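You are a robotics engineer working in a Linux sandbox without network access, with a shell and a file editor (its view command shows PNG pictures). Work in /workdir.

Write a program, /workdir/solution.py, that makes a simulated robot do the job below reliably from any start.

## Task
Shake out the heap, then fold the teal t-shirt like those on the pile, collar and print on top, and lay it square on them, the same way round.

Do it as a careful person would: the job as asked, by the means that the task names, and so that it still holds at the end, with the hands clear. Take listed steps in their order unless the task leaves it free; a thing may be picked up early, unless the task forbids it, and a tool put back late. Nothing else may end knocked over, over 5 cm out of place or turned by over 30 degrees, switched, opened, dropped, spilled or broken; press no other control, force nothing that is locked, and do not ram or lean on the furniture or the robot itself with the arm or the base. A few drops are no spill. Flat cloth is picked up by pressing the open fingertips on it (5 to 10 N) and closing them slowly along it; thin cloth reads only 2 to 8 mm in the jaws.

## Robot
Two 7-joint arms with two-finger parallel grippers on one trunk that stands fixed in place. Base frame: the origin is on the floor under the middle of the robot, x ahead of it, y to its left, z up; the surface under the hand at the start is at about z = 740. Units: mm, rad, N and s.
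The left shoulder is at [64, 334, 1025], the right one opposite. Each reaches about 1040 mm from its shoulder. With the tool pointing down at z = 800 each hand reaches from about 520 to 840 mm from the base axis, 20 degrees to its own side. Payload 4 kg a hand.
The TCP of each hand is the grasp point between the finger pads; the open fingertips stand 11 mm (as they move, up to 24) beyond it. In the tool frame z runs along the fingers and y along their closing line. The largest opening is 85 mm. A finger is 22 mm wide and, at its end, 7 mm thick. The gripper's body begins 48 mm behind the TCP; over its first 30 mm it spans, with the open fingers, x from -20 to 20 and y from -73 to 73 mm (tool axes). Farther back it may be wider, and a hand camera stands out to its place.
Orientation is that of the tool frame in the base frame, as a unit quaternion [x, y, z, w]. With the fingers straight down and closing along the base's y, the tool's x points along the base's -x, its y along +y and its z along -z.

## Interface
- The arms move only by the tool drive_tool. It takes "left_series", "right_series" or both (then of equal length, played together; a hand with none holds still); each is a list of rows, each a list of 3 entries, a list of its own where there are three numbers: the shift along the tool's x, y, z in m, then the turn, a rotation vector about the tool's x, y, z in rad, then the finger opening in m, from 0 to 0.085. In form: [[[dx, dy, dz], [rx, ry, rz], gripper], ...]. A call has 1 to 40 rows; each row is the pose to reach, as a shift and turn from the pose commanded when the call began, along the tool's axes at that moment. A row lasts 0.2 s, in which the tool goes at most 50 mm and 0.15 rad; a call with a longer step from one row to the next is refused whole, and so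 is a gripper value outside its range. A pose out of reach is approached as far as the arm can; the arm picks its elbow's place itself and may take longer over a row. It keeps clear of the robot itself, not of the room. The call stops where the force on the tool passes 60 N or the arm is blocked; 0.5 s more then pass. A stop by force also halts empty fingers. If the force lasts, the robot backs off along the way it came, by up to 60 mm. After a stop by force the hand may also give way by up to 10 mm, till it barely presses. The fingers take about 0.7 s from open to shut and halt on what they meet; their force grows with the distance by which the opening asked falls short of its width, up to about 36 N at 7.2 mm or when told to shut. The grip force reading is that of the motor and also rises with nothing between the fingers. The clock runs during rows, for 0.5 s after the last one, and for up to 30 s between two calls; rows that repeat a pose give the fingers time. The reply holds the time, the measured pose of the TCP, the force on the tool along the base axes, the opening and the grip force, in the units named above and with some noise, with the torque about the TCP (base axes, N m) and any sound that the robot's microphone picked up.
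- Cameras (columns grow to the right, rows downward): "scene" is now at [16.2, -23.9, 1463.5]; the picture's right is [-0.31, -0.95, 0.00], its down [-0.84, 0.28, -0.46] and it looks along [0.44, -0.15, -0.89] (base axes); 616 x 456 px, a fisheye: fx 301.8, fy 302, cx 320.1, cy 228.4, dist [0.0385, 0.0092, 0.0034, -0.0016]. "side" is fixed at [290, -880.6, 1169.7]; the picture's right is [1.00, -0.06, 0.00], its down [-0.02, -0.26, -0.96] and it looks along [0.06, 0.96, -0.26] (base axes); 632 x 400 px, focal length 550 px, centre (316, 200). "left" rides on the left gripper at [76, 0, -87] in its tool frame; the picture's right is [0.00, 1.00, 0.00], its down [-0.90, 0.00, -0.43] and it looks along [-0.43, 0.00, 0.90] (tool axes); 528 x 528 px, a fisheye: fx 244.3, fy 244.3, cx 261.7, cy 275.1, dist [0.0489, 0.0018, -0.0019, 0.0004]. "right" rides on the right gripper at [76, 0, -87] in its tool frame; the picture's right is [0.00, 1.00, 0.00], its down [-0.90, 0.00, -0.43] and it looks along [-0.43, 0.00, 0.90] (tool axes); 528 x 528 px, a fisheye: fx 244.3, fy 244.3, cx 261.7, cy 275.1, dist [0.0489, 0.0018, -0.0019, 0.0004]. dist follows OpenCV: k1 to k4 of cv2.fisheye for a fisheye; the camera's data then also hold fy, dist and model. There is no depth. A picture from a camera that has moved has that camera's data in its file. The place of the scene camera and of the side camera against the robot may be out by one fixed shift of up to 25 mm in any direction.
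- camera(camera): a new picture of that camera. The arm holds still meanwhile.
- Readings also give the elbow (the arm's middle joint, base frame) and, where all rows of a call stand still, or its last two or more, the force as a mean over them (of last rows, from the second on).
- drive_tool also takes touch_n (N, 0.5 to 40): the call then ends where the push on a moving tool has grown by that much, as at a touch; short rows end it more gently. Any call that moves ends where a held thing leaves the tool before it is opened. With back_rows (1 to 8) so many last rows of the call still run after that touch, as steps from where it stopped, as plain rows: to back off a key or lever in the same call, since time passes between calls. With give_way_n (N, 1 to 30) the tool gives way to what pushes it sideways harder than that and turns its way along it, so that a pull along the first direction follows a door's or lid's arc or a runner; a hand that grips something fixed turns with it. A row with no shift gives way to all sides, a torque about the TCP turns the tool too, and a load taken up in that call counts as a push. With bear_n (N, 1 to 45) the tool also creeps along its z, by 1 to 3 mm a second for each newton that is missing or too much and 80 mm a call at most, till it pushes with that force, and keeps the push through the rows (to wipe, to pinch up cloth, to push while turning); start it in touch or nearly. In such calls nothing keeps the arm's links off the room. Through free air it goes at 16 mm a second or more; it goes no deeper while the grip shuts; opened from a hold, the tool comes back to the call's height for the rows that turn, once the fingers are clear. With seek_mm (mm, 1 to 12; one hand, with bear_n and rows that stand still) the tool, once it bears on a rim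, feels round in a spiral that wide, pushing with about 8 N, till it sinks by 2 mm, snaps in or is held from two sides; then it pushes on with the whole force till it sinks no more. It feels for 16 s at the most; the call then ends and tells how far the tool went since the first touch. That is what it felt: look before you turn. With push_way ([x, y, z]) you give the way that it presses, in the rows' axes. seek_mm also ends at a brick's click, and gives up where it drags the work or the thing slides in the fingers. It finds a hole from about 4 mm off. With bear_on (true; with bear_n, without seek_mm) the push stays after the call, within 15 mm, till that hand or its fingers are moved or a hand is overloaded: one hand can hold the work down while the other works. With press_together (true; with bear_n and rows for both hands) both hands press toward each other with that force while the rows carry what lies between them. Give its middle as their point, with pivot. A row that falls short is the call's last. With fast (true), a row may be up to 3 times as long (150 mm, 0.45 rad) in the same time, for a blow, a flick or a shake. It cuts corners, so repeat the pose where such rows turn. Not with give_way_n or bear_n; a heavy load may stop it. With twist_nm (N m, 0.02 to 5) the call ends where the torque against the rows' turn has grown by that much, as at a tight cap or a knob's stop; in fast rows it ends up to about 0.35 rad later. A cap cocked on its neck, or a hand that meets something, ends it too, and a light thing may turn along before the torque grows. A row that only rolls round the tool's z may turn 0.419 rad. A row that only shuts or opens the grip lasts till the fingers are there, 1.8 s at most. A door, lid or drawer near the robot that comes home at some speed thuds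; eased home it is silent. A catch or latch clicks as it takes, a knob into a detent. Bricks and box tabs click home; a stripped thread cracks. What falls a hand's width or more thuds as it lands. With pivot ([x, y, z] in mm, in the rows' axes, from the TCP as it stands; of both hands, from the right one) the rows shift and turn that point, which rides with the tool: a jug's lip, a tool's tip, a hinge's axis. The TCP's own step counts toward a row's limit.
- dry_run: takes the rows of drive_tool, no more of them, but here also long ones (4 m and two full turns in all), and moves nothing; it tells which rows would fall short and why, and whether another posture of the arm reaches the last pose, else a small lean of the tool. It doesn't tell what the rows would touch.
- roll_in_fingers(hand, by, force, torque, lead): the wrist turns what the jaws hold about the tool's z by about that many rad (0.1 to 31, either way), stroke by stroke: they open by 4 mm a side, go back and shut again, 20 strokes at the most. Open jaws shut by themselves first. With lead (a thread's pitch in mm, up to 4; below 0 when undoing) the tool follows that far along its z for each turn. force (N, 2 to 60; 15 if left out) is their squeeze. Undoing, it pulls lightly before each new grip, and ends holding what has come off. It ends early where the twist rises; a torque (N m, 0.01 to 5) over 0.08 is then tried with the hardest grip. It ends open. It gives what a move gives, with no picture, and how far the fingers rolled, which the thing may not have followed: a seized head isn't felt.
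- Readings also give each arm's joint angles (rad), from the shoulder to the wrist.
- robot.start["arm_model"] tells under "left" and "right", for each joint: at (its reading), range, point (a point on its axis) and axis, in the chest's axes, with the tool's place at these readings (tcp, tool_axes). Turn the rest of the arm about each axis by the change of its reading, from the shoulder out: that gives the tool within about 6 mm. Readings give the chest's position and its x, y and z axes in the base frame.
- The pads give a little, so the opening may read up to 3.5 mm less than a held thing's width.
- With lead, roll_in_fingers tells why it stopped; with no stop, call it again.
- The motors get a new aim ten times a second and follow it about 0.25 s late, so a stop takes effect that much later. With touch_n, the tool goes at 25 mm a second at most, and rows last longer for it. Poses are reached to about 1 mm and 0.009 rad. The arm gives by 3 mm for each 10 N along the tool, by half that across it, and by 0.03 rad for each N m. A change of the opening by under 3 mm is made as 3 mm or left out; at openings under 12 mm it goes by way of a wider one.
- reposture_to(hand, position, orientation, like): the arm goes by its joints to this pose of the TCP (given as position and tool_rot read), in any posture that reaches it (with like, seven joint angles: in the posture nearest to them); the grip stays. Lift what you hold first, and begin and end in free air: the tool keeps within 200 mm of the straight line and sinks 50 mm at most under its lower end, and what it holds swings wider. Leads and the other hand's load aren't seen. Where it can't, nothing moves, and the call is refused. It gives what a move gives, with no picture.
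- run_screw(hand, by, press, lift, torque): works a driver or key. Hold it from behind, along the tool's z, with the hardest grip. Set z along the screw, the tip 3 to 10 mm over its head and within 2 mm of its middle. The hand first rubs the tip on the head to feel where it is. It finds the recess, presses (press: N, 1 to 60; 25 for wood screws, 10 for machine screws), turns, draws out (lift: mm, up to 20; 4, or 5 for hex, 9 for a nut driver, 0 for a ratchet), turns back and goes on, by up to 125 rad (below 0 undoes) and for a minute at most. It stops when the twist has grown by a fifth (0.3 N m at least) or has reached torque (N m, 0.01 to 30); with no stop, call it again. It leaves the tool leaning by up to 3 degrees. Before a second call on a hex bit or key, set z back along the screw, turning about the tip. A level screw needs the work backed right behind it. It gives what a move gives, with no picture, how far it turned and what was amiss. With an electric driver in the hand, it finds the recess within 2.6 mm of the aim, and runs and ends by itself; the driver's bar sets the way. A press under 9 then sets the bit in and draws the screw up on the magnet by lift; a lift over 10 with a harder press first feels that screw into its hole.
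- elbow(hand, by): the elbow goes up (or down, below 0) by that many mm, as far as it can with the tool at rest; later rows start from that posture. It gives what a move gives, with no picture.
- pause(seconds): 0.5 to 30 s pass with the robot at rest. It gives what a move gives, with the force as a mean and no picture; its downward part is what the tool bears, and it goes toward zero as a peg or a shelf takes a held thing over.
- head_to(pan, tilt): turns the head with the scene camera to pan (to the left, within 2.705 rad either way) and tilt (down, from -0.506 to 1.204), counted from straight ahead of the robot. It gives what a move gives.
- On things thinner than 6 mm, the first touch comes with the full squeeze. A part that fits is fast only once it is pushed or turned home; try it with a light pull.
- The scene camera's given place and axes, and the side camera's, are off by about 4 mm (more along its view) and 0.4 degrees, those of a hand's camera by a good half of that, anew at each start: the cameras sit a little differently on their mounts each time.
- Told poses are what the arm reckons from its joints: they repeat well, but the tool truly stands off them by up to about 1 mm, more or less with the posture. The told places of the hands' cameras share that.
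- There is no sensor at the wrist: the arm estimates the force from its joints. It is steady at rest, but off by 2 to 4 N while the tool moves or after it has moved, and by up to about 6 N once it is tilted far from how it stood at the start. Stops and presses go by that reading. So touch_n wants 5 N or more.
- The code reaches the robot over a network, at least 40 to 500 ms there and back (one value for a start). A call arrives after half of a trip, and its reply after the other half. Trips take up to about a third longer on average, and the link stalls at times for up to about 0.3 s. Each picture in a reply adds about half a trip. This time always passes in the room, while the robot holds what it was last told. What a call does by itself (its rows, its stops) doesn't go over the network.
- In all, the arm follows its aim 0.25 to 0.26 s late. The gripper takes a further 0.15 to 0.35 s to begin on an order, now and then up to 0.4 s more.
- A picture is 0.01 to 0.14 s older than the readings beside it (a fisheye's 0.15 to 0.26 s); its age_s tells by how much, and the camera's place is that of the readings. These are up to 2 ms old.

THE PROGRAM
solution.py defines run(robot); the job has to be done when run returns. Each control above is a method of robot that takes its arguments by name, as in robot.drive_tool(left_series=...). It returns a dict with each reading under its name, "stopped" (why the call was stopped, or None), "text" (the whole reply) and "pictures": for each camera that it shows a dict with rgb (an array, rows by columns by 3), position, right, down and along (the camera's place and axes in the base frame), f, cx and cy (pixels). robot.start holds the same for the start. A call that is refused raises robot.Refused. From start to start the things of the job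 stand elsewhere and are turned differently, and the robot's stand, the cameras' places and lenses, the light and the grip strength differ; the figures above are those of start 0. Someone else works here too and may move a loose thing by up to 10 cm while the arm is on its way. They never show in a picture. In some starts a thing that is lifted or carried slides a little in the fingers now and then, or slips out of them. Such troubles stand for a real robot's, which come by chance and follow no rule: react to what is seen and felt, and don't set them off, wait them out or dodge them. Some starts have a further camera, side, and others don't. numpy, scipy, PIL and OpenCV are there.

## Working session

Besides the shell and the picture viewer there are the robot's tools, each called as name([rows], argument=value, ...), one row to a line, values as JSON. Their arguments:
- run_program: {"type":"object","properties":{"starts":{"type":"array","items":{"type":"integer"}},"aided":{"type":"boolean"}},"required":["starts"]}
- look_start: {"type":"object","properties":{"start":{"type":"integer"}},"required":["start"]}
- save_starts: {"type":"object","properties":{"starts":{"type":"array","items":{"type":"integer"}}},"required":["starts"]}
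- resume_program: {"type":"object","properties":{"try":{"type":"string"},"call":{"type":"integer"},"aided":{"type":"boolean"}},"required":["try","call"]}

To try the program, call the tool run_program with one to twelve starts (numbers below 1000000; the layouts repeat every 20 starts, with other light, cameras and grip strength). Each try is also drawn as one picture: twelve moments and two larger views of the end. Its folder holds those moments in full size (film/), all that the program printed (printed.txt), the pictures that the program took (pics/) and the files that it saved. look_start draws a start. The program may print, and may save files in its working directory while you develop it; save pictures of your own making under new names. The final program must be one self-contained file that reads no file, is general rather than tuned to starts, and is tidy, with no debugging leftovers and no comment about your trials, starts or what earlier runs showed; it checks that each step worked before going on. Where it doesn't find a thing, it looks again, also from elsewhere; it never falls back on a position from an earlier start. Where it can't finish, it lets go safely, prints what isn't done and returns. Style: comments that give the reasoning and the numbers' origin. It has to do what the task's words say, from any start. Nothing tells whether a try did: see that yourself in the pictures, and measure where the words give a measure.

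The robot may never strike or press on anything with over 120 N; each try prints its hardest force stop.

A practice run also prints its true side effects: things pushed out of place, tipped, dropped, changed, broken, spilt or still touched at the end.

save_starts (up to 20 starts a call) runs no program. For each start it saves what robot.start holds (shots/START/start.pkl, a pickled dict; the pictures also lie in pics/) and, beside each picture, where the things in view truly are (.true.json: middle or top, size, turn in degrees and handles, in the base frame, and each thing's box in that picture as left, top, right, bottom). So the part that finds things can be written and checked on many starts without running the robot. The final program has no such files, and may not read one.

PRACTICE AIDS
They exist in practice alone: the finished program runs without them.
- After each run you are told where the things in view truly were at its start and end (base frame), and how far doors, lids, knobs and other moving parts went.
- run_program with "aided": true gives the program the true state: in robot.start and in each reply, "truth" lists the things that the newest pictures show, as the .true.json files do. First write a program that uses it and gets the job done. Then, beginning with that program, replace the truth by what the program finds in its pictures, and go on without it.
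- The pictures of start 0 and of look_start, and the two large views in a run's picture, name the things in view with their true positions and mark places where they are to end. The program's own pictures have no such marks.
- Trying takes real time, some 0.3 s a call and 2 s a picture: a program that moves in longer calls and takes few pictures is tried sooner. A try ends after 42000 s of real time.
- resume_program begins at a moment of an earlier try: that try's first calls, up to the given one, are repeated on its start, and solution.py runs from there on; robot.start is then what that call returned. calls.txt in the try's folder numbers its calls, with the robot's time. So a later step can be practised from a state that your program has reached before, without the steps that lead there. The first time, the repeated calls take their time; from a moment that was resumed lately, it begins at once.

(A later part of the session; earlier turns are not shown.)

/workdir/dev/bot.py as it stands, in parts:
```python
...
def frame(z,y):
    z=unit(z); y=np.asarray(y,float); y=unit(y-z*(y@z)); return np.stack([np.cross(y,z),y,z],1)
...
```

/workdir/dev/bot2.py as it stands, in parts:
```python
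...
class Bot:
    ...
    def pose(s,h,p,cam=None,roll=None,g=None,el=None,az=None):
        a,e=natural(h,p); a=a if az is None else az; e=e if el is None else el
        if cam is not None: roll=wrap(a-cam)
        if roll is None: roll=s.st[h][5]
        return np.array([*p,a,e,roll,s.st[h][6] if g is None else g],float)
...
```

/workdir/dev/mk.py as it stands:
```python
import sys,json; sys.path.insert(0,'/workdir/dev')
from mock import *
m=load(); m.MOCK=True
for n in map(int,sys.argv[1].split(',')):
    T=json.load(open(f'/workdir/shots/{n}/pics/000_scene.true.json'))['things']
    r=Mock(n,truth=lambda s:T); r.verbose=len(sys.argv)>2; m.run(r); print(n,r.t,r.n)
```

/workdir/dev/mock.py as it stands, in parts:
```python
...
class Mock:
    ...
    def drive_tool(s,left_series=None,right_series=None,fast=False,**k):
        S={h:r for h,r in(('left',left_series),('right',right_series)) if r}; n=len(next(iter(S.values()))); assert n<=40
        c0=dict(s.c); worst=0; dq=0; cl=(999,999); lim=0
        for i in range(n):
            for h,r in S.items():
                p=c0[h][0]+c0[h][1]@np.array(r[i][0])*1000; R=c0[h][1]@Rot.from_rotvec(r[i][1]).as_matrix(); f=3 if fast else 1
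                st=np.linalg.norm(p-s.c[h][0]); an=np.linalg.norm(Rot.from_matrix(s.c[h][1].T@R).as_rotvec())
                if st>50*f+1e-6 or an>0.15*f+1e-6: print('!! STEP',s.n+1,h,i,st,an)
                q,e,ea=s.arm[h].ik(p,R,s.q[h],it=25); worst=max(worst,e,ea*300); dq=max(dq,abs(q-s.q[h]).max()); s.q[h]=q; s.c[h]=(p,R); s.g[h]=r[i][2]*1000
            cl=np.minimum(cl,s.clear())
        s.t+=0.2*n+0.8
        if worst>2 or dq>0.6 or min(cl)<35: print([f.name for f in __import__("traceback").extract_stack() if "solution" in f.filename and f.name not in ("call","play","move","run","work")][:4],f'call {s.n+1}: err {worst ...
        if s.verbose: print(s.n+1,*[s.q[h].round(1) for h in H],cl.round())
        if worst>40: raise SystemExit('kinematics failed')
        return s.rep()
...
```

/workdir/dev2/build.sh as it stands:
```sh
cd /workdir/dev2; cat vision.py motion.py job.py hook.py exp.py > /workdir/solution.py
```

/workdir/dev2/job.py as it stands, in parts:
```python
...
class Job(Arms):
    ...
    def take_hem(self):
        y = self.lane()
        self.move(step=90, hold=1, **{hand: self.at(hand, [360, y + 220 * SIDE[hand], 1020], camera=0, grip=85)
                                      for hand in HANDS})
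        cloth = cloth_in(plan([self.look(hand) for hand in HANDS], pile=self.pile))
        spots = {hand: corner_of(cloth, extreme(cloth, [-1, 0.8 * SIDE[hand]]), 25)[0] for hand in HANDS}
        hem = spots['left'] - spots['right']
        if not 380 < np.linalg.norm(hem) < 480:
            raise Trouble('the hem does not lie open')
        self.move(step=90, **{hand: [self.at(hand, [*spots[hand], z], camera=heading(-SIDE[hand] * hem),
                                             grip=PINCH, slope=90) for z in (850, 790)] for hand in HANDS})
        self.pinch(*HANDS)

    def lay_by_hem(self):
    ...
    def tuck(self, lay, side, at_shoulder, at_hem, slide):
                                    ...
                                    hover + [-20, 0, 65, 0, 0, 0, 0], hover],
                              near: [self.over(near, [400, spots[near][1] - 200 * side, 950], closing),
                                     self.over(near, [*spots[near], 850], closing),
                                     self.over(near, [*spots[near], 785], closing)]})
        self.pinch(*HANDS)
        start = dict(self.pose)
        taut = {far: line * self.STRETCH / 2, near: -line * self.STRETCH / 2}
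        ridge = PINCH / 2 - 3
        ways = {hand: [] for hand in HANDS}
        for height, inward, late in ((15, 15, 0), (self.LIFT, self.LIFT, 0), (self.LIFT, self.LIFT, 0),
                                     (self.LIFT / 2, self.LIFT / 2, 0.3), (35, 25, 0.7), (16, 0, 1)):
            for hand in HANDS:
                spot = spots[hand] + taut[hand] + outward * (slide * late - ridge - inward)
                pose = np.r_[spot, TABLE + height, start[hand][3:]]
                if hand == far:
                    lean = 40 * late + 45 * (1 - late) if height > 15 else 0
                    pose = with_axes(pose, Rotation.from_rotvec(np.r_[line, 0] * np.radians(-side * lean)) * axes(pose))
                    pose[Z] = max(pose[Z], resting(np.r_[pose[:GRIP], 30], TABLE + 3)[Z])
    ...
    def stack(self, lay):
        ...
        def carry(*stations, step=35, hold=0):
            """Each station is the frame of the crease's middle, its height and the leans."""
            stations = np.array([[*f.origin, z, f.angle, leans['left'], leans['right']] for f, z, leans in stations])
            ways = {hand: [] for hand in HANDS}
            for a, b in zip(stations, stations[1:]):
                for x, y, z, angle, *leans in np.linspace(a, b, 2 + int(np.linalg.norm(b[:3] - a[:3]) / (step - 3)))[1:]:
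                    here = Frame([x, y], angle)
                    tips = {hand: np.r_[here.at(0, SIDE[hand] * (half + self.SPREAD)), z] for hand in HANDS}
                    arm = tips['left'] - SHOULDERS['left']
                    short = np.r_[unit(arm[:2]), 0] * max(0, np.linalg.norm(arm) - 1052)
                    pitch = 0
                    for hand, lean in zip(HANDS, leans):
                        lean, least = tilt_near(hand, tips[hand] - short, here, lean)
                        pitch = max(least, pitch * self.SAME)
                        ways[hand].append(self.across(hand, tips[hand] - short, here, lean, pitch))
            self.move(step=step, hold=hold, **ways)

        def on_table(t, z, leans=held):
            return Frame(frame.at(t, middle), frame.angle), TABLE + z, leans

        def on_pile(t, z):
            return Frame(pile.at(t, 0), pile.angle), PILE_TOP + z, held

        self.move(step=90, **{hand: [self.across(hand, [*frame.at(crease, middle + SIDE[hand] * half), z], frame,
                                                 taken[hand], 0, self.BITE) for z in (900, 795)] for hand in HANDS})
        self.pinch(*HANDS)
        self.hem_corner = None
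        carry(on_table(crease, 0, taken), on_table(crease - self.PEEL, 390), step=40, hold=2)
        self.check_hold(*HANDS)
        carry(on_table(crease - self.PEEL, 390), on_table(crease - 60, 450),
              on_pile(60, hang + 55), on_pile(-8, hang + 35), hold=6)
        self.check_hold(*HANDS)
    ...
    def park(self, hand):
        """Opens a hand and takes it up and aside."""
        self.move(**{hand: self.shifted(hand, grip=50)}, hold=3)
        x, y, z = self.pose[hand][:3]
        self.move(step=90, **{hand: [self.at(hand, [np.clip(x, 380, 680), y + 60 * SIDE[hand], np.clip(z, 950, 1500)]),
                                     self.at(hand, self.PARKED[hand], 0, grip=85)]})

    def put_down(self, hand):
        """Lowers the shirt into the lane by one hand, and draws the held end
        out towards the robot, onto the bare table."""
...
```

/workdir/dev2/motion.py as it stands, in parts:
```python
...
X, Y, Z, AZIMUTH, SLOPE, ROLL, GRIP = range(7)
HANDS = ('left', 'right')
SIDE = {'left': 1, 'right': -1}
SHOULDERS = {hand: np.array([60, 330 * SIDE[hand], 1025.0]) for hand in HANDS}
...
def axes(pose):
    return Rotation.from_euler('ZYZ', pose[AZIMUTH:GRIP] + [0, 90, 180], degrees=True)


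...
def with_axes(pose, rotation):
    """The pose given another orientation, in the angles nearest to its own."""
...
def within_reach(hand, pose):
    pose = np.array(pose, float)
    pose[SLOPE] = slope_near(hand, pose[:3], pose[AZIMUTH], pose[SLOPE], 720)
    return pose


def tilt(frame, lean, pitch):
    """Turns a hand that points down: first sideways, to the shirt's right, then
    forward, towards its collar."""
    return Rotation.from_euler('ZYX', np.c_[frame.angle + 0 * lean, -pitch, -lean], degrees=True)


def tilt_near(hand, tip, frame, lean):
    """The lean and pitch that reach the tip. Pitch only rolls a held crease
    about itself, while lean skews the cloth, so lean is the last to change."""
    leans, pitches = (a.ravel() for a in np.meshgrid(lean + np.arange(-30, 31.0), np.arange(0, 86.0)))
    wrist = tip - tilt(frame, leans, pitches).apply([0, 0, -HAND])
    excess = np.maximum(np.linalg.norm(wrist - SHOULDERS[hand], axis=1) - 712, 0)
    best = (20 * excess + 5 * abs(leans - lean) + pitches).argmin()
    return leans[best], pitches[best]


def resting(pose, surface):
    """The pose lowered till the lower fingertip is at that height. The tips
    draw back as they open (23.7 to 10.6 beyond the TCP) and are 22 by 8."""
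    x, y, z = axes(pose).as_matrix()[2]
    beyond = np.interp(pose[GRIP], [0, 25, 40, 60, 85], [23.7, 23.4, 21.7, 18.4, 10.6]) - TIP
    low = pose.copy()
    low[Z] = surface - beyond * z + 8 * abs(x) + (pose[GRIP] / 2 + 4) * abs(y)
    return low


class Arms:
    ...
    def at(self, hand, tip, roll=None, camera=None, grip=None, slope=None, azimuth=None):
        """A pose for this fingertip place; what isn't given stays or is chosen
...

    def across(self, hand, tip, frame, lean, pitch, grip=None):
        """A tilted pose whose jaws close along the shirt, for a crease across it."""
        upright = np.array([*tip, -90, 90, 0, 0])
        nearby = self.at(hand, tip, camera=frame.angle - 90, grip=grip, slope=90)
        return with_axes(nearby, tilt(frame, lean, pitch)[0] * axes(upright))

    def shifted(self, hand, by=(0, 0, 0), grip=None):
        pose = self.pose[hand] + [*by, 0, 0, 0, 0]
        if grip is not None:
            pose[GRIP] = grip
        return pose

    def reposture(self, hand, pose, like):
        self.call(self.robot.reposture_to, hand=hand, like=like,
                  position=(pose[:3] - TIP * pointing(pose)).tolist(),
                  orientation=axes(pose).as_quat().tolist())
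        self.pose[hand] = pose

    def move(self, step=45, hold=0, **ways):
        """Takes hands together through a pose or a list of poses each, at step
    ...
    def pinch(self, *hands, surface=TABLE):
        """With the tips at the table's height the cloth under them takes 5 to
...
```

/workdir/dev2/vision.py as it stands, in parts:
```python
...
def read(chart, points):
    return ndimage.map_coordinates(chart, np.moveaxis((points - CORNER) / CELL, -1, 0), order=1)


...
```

```bash
cd /workdir/dev; cat kin.py | head -50
```

```text
import numpy as np, pickle
from scipy.spatial.transform import Rotation as Rot
from bot import frame,down,unit
def rod(a,t):
    K=np.array([[0,-a[2],a[1]],[a[2],0,-a[0]],[-a[1],a[0],0]])
    return np.eye(3)+np.sin(t)*K+(1-np.cos(t))*K@K
class Arm:
    def __init__(s,start,h):
        m=start['arm_model'][h]; c=np.array(start['chest position'])
        s.q0=np.array(m['at']); s.rng=np.array(m['range']); s.pt=np.array(m['point'])+c
        s.ax=np.array([unit(a) for a in m['axis']]); s.tcp=np.array(m['tcp'])+c
        u,_,v=np.linalg.svd(np.array(m['tool_axes']).T); s.R=u@v
    def fk(s,q):
        R=np.eye(3); t=np.zeros(3); P=[];A=[]
        for i in range(7):
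            P.append(R@s.pt[i]+t); A.append(R@s.ax[i])
            Ri=rod(s.ax[i],q[i]-s.q0[i]); t=t+R@(s.pt[i]-Ri@s.pt[i]); R=R@Ri
        return R@s.tcp+t,R@s.R,np.array(P),np.array(A)
    def ik(s,p,R,q,it=60,margin=0.05):
        q=np.array(q,float); mid=s.rng.mean(1); half=(s.rng[:,1]-s.rng[:,0])/2
        for k in range(it):
            t,Rt,P,A=s.fk(q)
            e=np.r_[(p-t)/300,Rot.from_matrix(R@Rt.T).as_rotvec()]
            if np.linalg.norm(e)<1e-4 and k>3: break
            J=np.vstack([np.cross(A,t-P).T/300,A.T])
            Ji=J.T@np.linalg.inv(J@J.T+1e-3*np.eye(6))
            u=(q-mid)/half; g=-0.3*np.sign(u)*np.clip(abs(u)-0.7,0,1)
            dq=Ji@e+(np.eye(7)-Ji@J)@g*(k<it*0.7)
            dq*=min(1,0.3/max(abs(dq).max(),1e-9))
            q=np.clip(q+dq,s.rng[:,0]+margin,s.rng[:,1]-margin)
        t,Rt,P,A=s.fk(q)
        return q,np.linalg.norm(p-t),np.linalg.norm(Rot.from_matrix(R@Rt.T).as_rotvec())
def tool(az,el,roll=0.0):
    """z at azimuth az (deg), el deg below horizontal; roll=0: closing line horizontal, camera on the under/robot side"""
    a,e=np.radians([az,el])
    R=frame([np.cos(a)*np.cos(e),np.sin(a)*np.cos(e),-np.sin(e)],[-np.sin(a),np.cos(a),0])
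    return R@rod([0,0,1],np.radians(roll))
if __name__=='__main__':
    np.set_printoptions(precision=2,suppress=True,linewidth=150)
    for s in range(20):
        d=pickle.load(open(f'../shots/{s}/start.pkl','rb'))
        print(s,np.array(d['left_joint angles']),np.array(d['right_joint angles']))
    d=pickle.load(open('../shots/0/start.pkl','rb'))
    L=Arm(d,'left'); print(L.fk([0.927, 0.73, -0.084, 1.1, 0.058, 1.316, 2.142])[:2])
    for h in('left','right'):
        A=Arm(d,h); t,R,P,X=A.fk(np.zeros(7)); print(h,t,R,P,X,sep='\n')
SH={'left':np.array([60,330,1025.]),'right':np.array([60,-330,1025.])}
def natural(h,p,elmax=90,dmax=690,L=310):
    d=np.asarray(p,float)-SH[h]; r=np.hypot(d[0],d[1]); az=np.degrees(np.arctan2(d[1],d[0]))
    best=None
```

```bash
cd /workdir/dev; sed -i 's/g=-0.3\*np.sign(u)\*np.clip(abs(u)-0.7,0,1)/g=-0.3*np.sign(u)*np.clip(abs(u)-0.7,0,1); g[4]-=0.15*np.clip(q[4],-1,1); g[2]-=0.03*q[2]/' kin.py; cd ../dev2; python3 - <<'E'
m=open('motion.py').read()
m=m.replace("""    excess = np.maximum(np.linalg.norm(wrist - SHOULDERS[hand], axis=1) - 712, 0)
    best = (20 * excess + 5 * abs(leans - lean) + pitches).argmin()""","""    span = np.linalg.norm(wrist - SHOULDERS[hand], axis=1)
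    strain = np.interp(span, [700, 725, 825], [0, 40, 4000])
    best = (strain + 5 * abs(leans - lean) + pitches).argmin()""")
m=m.replace("pose[SLOPE], 720)","pose[SLOPE], 728)")
open('motion.py','w').write(m)
j=open('job.py').read()
j=j.replace("np.linalg.norm(arm) - 1052","np.linalg.norm(arm) - 1056")
j=j.replace("""                                     self.at(hand, self.PARKED[hand], 0, grip=85)]})
""","""                                     self.at(hand, self.PARKED[hand], 0, grip=85)]})
        if abs(self.reply[hand + '_joint angles'][4]) > 1.5:
            self.reposture(hand, self.pose[hand], [0, 0.2, 0, 1.5, 0, 1.4, 0])
""")
open('job.py','w').write(j)
E
sh build.sh; time python3 mk.py 11,6,13,14,15,16,17,19,0,3,12,18 2>&1 | grep -v shake | cut -c1-220 | tail -70
```

```text
  over: forced
['fold_sides', 'fold_side', 'tuck'] call 187: err 0 dq 0.28 clear [ 14. 131.] [ 1.1  0.7 -0.1  1.7  0.1  0.8 -1.2] [ 0.5  1.1  0.3  1.   0.1  0.3 -0.5]
['fold_sides', 'fold_side', 'tuck', 'pinch'] call 188: err 0 dq 0.06 clear [ 26. 123.] [ 1.1  0.8 -0.1  1.7  0.1  0.6 -1.2] [ 0.5  1.2  0.3  1.   0.   0.3 -0.5]
['fold_sides', 'fold_side', 'tuck', 'pinch'] call 189: err 0 dq 0.02 clear [ 29. 116.] [ 1.1  0.8 -0.   1.7  0.   0.6 -1.1] [ 0.5  1.2  0.3  1.   0.   0.3 -0.5]
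15 398 214
== layout 16
['fold_sides', 'fold_side', 'tuck'] call 72: err 0 dq 0.28 clear [ 16. 131.] [ 1.1  0.7 -0.1  1.7  0.1  0.8 -1.2] [ 0.5  1.1  0.3  1.   0.1  0.4 -0.5]
['fold_sides', 'fold_side', 'tuck', 'pinch'] call 73: err 0 dq 0.06 clear [ 27. 123.] [ 1.1  0.8 -0.1  1.7  0.1  0.6 -1.2] [ 0.5  1.2  0.3  1.   0.   0.3 -0.5]
['fold_sides', 'fold_side', 'tuck', 'pinch'] call 74: err 0 dq 0.02 clear [ 30. 116.] [ 1.1  0.8 -0.   1.7  0.   0.6 -1.1] [ 0.5  1.2  0.3  1.   0.   0.3 -0.5]
  over: forced
['fold_sides', 'fold_side', 'tuck'] call 187: err 0 dq 0.28 clear [ 17. 133.] [ 1.   0.7 -0.1  1.7  0.1  0.7 -1.2] [ 0.5  1.1  0.3  1.   0.1  0.4 -0.5]
['fold_sides', 'fold_side', 'tuck', 'pinch'] call 188: err 0 dq 0.06 clear [ 28. 125.] [ 1.1  0.8 -0.1  1.7  0.1  0.6 -1.2] [ 0.5  1.2  0.3  1.   0.   0.3 -0.5]
['fold_sides', 'fold_side', 'tuck', 'pinch'] call 189: err 0 dq 0.02 clear [ 32. 118.] [ 1.1  0.8 -0.   1.7  0.   0.6 -1.1] [ 0.5  1.2  0.3  1.   0.   0.3 -0.5]
16 397 214
== layout 17
['fold_sides', 'fold_side', 'tuck'] call 72: err 0 dq 0.28 clear [ 17. 133.] [ 1.   0.7 -0.1  1.7  0.1  0.7 -1.2] [ 0.5  1.1  0.3  1.   0.1  0.4 -0.5]
['fold_sides', 'fold_side', 'tuck', 'pinch'] call 73: err 0 dq 0.06 clear [ 28. 124.] [ 1.1  0.8 -0.1  1.7  0.1  0.6 -1.2] [ 0.5  1.2  0.3  1.   0.   0.3 -0.5]
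['fold_sides', 'fold_side', 'tuck', 'pinch'] call 74: err 0 dq 0.02 clear [ 32. 117.] [ 1.1  0.8 -0.   1.7  0.   0.6 -1.1] [ 0.5  1.2  0.3  1.   0.   0.3 -0.5]
  over: forced
['fold_sides', 'fold_side', 'tuck'] call 187: err 0 dq 0.28 clear [ 16. 131.] [ 1.1  0.7 -0.1  1.7  0.1  0.8 -1.2] [ 0.5  1.1  0.3  1.   0.1  0.4 -0.5]
['fold_sides', 'fold_side', 'tuck', 'pinch'] call 188: err 0 dq 0.06 clear [ 27. 123.] [ 1.1  0.8 -0.1  1.7  0.1  0.6 -1.2] [ 0.5  1.2  0.3  1.   0.   0.3 -0.5]
['fold_sides', 'fold_side', 'tuck', 'pinch'] call 189: err 0 dq 0.02 clear [ 30. 116.] [ 1.1  0.8 -0.   1.7  0.   0.6 -1.1] [ 0.5  1.2  0.3  1.   0.   0.3 -0.5]
17 394 214
== layout 19
['fold_sides', 'fold_side', 'tuck'] call 72: err 0 dq 0.28 clear [ 14. 131.] [ 1.1  0.7 -0.1  1.7  0.1  0.8 -1.2] [ 0.5  1.1  0.3  1.   0.1  0.3 -0.5]
['fold_sides', 'fold_side', 'tuck', 'pinch'] call 73: err 0 dq 0.06 clear [ 25. 123.] [ 1.1  0.8 -0.1  1.7  0.1  0.6 -1.2] [ 0.5  1.2  0.3  1.   0.   0.3 -0.5]
['fold_sides', 'fold_side', 'tuck', 'pinch'] call 74: err 0 dq 0.02 clear [ 29. 116.] [ 1.1  0.8 -0.   1.7  0.   0.6 -1.1] [ 0.5  1.2  0.3  1.   0.   0.3 -0.5]
  over: forced
['fold_sides', 'fold_side', 'tuck'] call 187: err 0 dq 0.28 clear [ 16. 131.] [ 1.1  0.7 -0.1  1.7  0.1  0.8 -1.2] [ 0.5  1.1  0.3  1.   0.1  0.4 -0.5]
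['fold_sides', 'fold_side', 'tuck', 'pinch'] call 188: err 0 dq 0.06 clear [ 27. 123.] [ 1.1  0.8 -0.1  1.7  0.1  0.6 -1.2] [ 0.5  1.2  0.3  1.   0.   0.3 -0.5]
['fold_sides', 'fold_side', 'tuck', 'pinch'] call 189: err 0 dq 0.02 clear [ 30. 116.] [ 1.1  0.8 -0.   1.7  0.   0.6 -1.1] [ 0.5  1.2  0.3  1.   0.   0.3 -0.5]
19 400 214
== layout 0
['fold_sides', 'fold_side', 'tuck'] call 72: err 0 dq 0.28 clear [ 16. 131.] [ 1.1  0.7 -0.1  1.7  0.1  0.8 -1.2] [ 0.5  1.1  0.3  1.   0.1  0.4 -0.5]
['fold_sides', 'fold_side', 'tuck', 'pinch'] call 73: err 0 dq 0.06 clear [ 27. 123.] [ 1.1  0.8 -0.1  1.7  0.1  0.6 -1.2] [ 0.5  1.2  0.3  1.   0.   0.3 -0.5]
['fold_sides', 'fold_side', 'tuck', 'pinch'] call 74: err 0 dq 0.02 clear [ 30. 116.] [ 1.1  0.8 -0.   1.7  0.   0.6 -1.1] [ 0.5  1.2  0.3  1.   0.   0.3 -0.5]
  over: forced
['fold_sides', 'fold_side', 'tuck'] call 187: err 0 dq 0.28 clear [ 16. 131.] [ 1.1  0.7 -0.1  1.7  0.1  0.8 -1.2] [ 0.5  1.1  0.3  1.   0.1  0.4 -0.5]
['fold_sides', 'fold_side', 'tuck', 'pinch'] call 188: err 0 dq 0.06 clear [ 27. 123.] [ 1.1  0.8 -0.1  1.7  0.1  0.6 -1.2] [ 0.5  1.2  0.3  1.   0.   0.3 -0.5]
['fold_sides', 'fold_side', 'tuck', 'pinch'] call 189: err 0 dq 0.02 clear [ 30. 116.] [ 1.1  0.8 -0.   1.7  0.   0.6 -1.1] [ 0.5  1.2  0.3  1.   0.   0.3 -0.5]
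0 402 214
== layout 3
['fold_sides', 'fold_side', 'tuck'] call 72: err 0 dq 0.28 clear [ 14. 131.] [ 1.1  0.7 -0.1  1.7  0.1  0.8 -1.2] [ 0.5  1.1  0.3  1.1  0.1  0.3 -0.5]
['fold_sides', 'fold_side', 'tuck', 'pinch'] call 73: err 0 dq 0.06 clear [ 26. 122.] [ 1.1  0.8 -0.1  1.7  0.1  0.6 -1.2] [ 0.5  1.2  0.3  1.1  0.   0.3 -0.5]
['fold_sides', 'fold_side', 'tuck', 'pinch'] call 74: err 0 dq 0.02 clear [ 29. 115.] [ 1.1  0.8 -0.   1.7  0.   0.6 -1.1] [ 0.5  1.2  0.3  1.1  0.   0.3 -0.5]
  over: forced
['fold_sides', 'fold_side', 'tuck'] call 187: err 0 dq 0.28 clear [ 16. 131.] [ 1.1  0.7 -0.1  1.7  0.1  0.8 -1.2] [ 0.5  1.1  0.3  1.   0.1  0.4 -0.5]
['fold_sides', 'fold_side', 'tuck', 'pinch'] call 188: err 0 dq 0.06 clear [ 27. 123.] [ 1.1  0.8 -0.1  1.7  0.1  0.6 -1.2] [ 0.5  1.2  0.3  1.   0.   0.3 -0.5]
['fold_sides', 'fold_side', 'tuck', 'pinch'] call 189: err 0 dq 0.02 clear [ 30. 116.] [ 1.1  0.8 -0.   1.7  0.   0.6 -1.1] [ 0.5  1.2  0.3  1.   0.   0.3 -0.5]
3 401 214
== layout 12
['fold_sides', 'fold_side', 'tuck'] call 60: err 0 dq 0.44 clear [ 30. 134.] [ 0.5  1.2  0.3  0.9  0.   0.5 -0.5] [ 1.   0.6 -0.1  1.9  0.1  0.7 -1.1]
['fold_sides', 'fold_side', 'tuck'] call 72: err 0 dq 0.28 clear [ 17. 133.] [ 1.   0.7 -0.1  1.7  0.1  0.7 -1.2] [ 0.5  1.1  0.3  1.   0.1  0.4 -0.5]
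['fold_sides', 'fold_side', 'tuck', 'pinch'] call 73: err 0 dq 0.06 clear [ 28. 124.] [ 1.1  0.8 -0.1  1.7  0.1  0.6 -1.2] [ 0.5  1.2  0.3  1.   0.   0.3 -0.5]
['fold_sides', 'fold_side', 'tuck', 'pinch'] call 74: err 0 dq 0.02 clear [ 32. 117.] [ 1.1  0.8 -0.   1.7  0.   0.6 -1.1] [ 0.5  1.2  0.3  1.   0.   0.3 -0.5]
  over: forced
['fold_sides', 'fold_side', 'tuck'] call 175: err 0 dq 0.44 clear [ 30. 134.] [ 0.5  1.2  0.3  0.9  0.   0.5 -0.5] [ 1.   0.6 -0.1  1.9  0.1  0.7 -1.1]
['fold_sides', 'fold_side', 'tuck'] call 187: err 0 dq 0.28 clear [ 16. 131.] [ 1.1  0.7 -0.1  1.7  0.1  0.8 -1.2] [ 0.5  1.1  0.3  1.   0.1  0.3 -0.5]
['fold_sides', 'fold_side', 'tuck', 'pinch'] call 188: err 0 dq 0.06 clear [ 27. 123.] [ 1.1  0.8 -0.1  1.7  0.1  0.6 -1.2] [ 0.5  1.2  0.3  1.   0.   0.3 -0.5]
['fold_sides', 'fold_side', 'tuck', 'pinch'] call 189: err 0 dq 0.02 clear [ 30. 116.] [ 1.1  0.8 -0.   1.7  0.   0.6 -1.1] [ 0.5  1.2  0.3  1.   0.   0.3 -0.5]
12 394 214
== layout 18
['fold_sides', 'fold_side', 'tuck'] call 72: err 0 dq 0.28 clear [ 16. 131.] [ 1.1  0.7 -0.1  1.7  0.1  0.8 -1.2] [ 0.5  1.1  0.3  1.   0.1  0.4 -0.5]
['fold_sides', 'fold_side', 'tuck', 'pinch'] call 73: err 0 dq 0.06 clear [ 27. 123.] [ 1.1  0.8 -0.1  1.7  0.1  0.6 -1.2] [ 0.5  1.2  0.3  1.   0.   0.3 -0.5]
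['fold_sides', 'fold_side', 'tuck', 'pinch'] call 74: err 0 dq 0.02 clear [ 30. 116.] [ 1.1  0.8 -0.   1.7  0.   0.6 -1.1] [ 0.5  1.2  0.3  1.   0.   0.3 -0.5]
  over: forced
['fold_sides', 'fold_side', 'tuck'] call 187: err 0 dq 0.28 clear [ 16. 131.] [ 1.1  0.7 -0.1  1.7  0.1  0.8 -1.2] [ 0.5  1.1  0.3  1.   0.1  0.4 -0.5]
['fold_sides', 'fold_side', 'tuck', 'pinch'] call 188: err 0 dq 0.06 clear [ 27. 123.] [ 1.1  0.8 -0.1  1.7  0.1  0.6 -1.2] [ 0.5  1.2  0.3  1.   0.   0.3 -0.5]
['fold_sides', 'fold_side', 'tuck', 'pinch'] call 189: err 0 dq 0.02 clear [ 30. 116.] [ 1.1  0.8 -0.   1.7  0.   0.6 -1.1] [ 0.5  1.2  0.3  1.   0.   0.3 -0.5]
18 404 214
real	1m57.153s
user	1m55.904s
sys	0m0.448s
```

```bash
cd /workdir/dev2; sed -i 's/min(cl)<35/min(cl)<10/' ../dev/mock.py; for n in 11 18; do python3 mk.py $n 2>&1 | grep -v shake | cut -c1-200; awk '/stack/{f=1} f' /tmp/mock/log.txt | grep -A2 -E "^#.*drive stack" | grep "   st" | sed -E 's/\.[0-9]+//g' | head -8; done
```

```text
== layout 11
['stack', 'carry'] call 94: err 0 dq 0.76 clear [125. 143.] [ 0.7  1.4 -0.9  1.  -0.1  0.3  1.3] [-1.1  0.5 -0.1  2.   0.1  0.6 -0.9]
  over: forced
['stack', 'carry'] call 210: err 0 dq 0.76 clear [134. 143.] [ 0.7  1.4 -0.9  1.  -0.1  0.3  1.3] [-1.2  0.6 -0.1  1.9 -0.   0.7 -0.7]
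11 405 216
   st {"left": [430, 420, 1060, 13, 90, 0, 30], "right": [361, -626, 1090, -44, 90, -44, 85]}
   st {"left": [564, 72, 795, -90, 30, -0, 60], "right": [564, -91, 795, 25, 90, 115, 60]}
   st {"left": [564, 72, 744, -90, 30, -0, 60], "right": [564, -91, 735, 25, 90, 115, 60]}
   st {"left": [564, 72, 747, -90, 30, -0, 0], "right": [564, -91, 740, 25, 90, 115, 0]}
   st {"left": [764, 76, 1130, -78, 28, 22, 0], "right": [764, -95, 1130, -0, 58, 90, 0]}
   st {"left": [619, -555, 1160, -59, 0, 86, 0], "right": [574, -722, 1160, -15, 5, 90, 0]}
   st {"left": [302, -501, 797, -105, 30, -0, 0], "right": [257, -667, 797, -59, 90, 45, 0]}
   st {"left": [302, -501, 797, -105, 30, -0, 36], "right": [257, -667, 797, -59, 90, 45, 36]}
== layout 18
  over: forced
18 404 214
   st {"left": [430, 420, 1060, 13, 90, 0, 30], "right": [332, -635, 1090, -48, 90, -48, 85]}
   st {"left": [564, 82, 795, -90, 40, -0, 60], "right": [564, -101, 795, 90, 102, 180, 60]}
   st {"left": [564, 82, 743, -90, 40, -0, 60], "right": [564, -101, 737, 90, 102, 180, 60]}
   st {"left": [564, 82, 746, -90, 40, -0, 0], "right": [564, -101, 742, 90, 102, 180, 0]}
   st {"left": [764, 86, 1130, -78, 28, 22, 0], "right": [764, -105, 1130, 26, 60, 113, 0]}
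   st {"left": [584, -517, 1160, -55, 11, 69, 0], "right": [608, -708, 1160, 25, 47, 103, 0]}
   st {"left": [235, -560, 797, -83, 30, 0, 0], "right": [258, -750, 797, -83, 102, 0, 0]}
   st {"left": [235, -560, 797, -83, 30, 0, 36], "right": [258, -750, 797, -83, 102, 0, 36]}
```

```bash
cd /workdir/dev2; python3 - <<'E'
m=open('motion.py').read()
a=m.index('    def across(self'); b=m.index('    def shifted(self')
m=m[:a]+m[b:]
m=m.replace('''def resting(pose, surface):''','''def across(before, tip, frame, lean, pitch):
    """The next pose after that one, with the jaws closing along the shirt."""
    upright = axes(np.array([0, 0, 0, -90, 90, 0, 0]))
    return with_axes(np.r_[tip, before[3:]], tilt(frame, lean, pitch)[0] * upright)


def resting(pose, surface):''')
open('motion.py','w').write(m)
j=open('job.py').read()
j=j.replace("ways = {hand: [] for hand in HANDS}\n            for a, b","ways = {hand: [self.pose[hand]] for hand in HANDS}\n            for a, b")
j=j.replace("ways[hand].append(self.across(hand, tips[hand] - short, here, lean, pitch))\n            self.move(step=step, hold=hold, **ways)","ways[hand].append(across(ways[hand][-1], tips[hand] - short, here, lean, pitch))\n            self.move(step=step, hold=hold, **{hand: way[1:] for hand, way in ways.items()})")
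a=j.index("        self.move(step=90, **{hand: [self.across("); b=j.index("        self.pinch(*HANDS)\n        self.hem_corner = None")
j=j[:a]+'''        def above(hand, z):
            tip = [*frame.at(crease, middle + SIDE[hand] * half), z]
            return across(self.at(hand, tip, camera=frame.angle - 90, grip=self.BITE), tip, frame, taken[hand], 0)

        self.move(step=90, **{hand: [above(hand, 900), above(hand, 795)] for hand in HANDS})
'''+j[b:]
open('job.py','w').write(j)
E
sh build.sh; for n in 18 15 12; do python3 mk.py $n 2>&1 | grep -v shake | cut -c1-200; awk '/stack/{f=1} f' /tmp/mock/log.txt | grep -A2 -E "^#.*drive stack" | grep -E "^#|   st" | sed -E 's/\.[0-9]+//g; s/\|.*//' | paste - - | head -10; done
```

```text
== layout 18
  over: forced
18 401 214
#84 [3s 154] drive stack/find_pile/find_pile (9) 	   st {"left": [430, 420, 1060, 13, 90, 0, 30], "right": [332, -635, 1090, -48, 90, -48, 85]}
#86 [3s 157] drive stack (9) 	   st {"left": [564, 82, 795, -90, 40, -0, 60], "right": [564, -101, 795, 90, 102, 180, 60]}
#87 [3s 158] drive stack/pinch (2) 	   st {"left": [564, 82, 743, -90, 40, -0, 60], "right": [564, -101, 737, 90, 102, 180, 60]}
#88 [3s 159] drive stack/pinch (4) 	   st {"left": [564, 82, 746, -90, 40, -0, 0], "right": [564, -101, 742, 90, 102, 180, 0]}
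#89 [4s 163] drive stack (16) 	   st {"left": [764, 86, 1130, -78, 28, 22, 0], "right": [764, -105, 1130, 26, 60, 113, 0]}
#91 [4s 172] drive stack (39) 	   st {"left": [584, -517, 1160, -55, 11, 69, 0], "right": [608, -708, 1160, 25, 47, 103, 0]}
#93 [5s 178] drive stack (23) 	   st {"left": [235, -560, 797, -83, 30, -0, 0], "right": [258, -750, 797, 97, 77, 180, 0]}
#94 [5s 180] drive stack/release (4) 	   st {"left": [235, -560, 797, -83, 30, -0, 36], "right": [258, -750, 797, 97, 77, 180, 36]}
#95 [5s 181] drive stack/release (3) 	   st {"left": [221, -562, 872, -83, 30, -0, 36], "right": [244, -752, 872, 97, 77, 180, 36]}
#96 [5s 184] drive stack (12) 	   st {"left": [430, 420, 1060, 13, 90, 0, 36], "right": [333, -645, 1090, -49, 90, -49, 85]}
== layout 15
  over: forced
15 397 214
#84 [3s 153] drive stack/find_pile/find_pile (9) 	   st {"left": [430, 420, 1060, 13, 90, 0, 30], "right": [325, -558, 1090, -40, 90, -40, 85]}
#86 [3s 156] drive stack (9) 	   st {"left": [564, 82, 795, -90, 50, -0, 60], "right": [564, -101, 795, 90, 100, 180, 60]}
#87 [3s 157] drive stack/pinch (2) 	   st {"left": [564, 82, 741, -90, 50, -0, 60], "right": [564, -101, 736, 90, 100, 180, 60]}
#88 [3s 159] drive stack/pinch (4) 	   st {"left": [564, 82, 745, -90, 50, -0, 0], "right": [564, -101, 742, 90, 100, 180, 0]}
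#89 [4s 163] drive stack (16) 	   st {"left": [764, 86, 1130, -78, 28, 22, 0], "right": [764, -105, 1130, 20, 60, 108, 0]}
#91 [4s 171] drive stack (34) 	   st {"left": [592, -466, 1160, -67, 19, 52, 0], "right": [588, -658, 1160, 12, 41, 98, 0]}
#93 [5s 176] drive stack (22) 	   st {"left": [241, -458, 797, -91, 30, 0, 0], "right": [237, -650, 797, 88, 80, 180, 0]}
#94 [5s 178] drive stack/release (4) 	   st {"left": [241, -458, 797, -91, 30, 0, 36], "right": [237, -650, 797, 88, 80, 180, 36]}
#95 [5s 179] drive stack/release (3) 	   st {"left": [227, -458, 872, -91, 30, 0, 36], "right": [223, -650, 872, 88, 80, 180, 36]}
#96 [5s 182] drive stack (12) 	   st {"left": [430, 420, 1060, 13, 90, 0, 36], "right": [326, -556, 1090, -40, 90, -40, 85]}
== layout 12
  over: forced
12 394 214
#84 [3s 152] drive stack/find_pile/find_pile (8) 	   st {"left": [430, 420, 1060, 13, 90, 0, 30], "right": [341, -476, 1090, -27, 90, -27, 85]}
#86 [3s 155] drive stack (9) 	   st {"left": [565, 70, 795, -90, 40, 0, 60], "right": [565, -87, 795, 90, 100, 180, 60]}
#87 [3s 156] drive stack/pinch (2) 	   st {"left": [565, 70, 743, -90, 40, 0, 60], "right": [565, -87, 736, 90, 100, 180, 60]}
#88 [3s 158] drive stack/pinch (4) 	   st {"left": [565, 70, 746, -90, 40, 0, 0], "right": [565, -87, 742, 90, 100, 180, 0]}
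#89 [4s 162] drive stack (16) 	   st {"left": [765, 74, 1130, -78, 28, 22, 0], "right": [765, -91, 1130, 19, 59, 107, 0]}
#91 [4s 169] drive stack (31) 	   st {"left": [610, -402, 1160, -74, 24, 38, 0], "right": [602, -568, 1160, 14, 53, 103, 0]}
#93 [5s 175] drive stack (21) 	   st {"left": [258, -384, 797, -92, 30, -0, 0], "right": [250, -550, 797, 87, 80, 180, 0]}
#94 [5s 176] drive stack/release (4) 	   st {"left": [258, -384, 797, -92, 30, -0, 36], "right": [250, -550, 797, 87, 80, 180, 36]}
#95 [5s 178] drive stack/release (3) 	   st {"left": [245, -384, 872, -92, 30, -0, 36], "right": [236, -549, 872, 87, 80, 180, 36]}
#96 [5s 181] drive stack (12) 	   st {"left": [430, 420, 1060, 13, 90, 0, 36], "right": [341, -472, 1090, -26, 90, -26, 85]}
```

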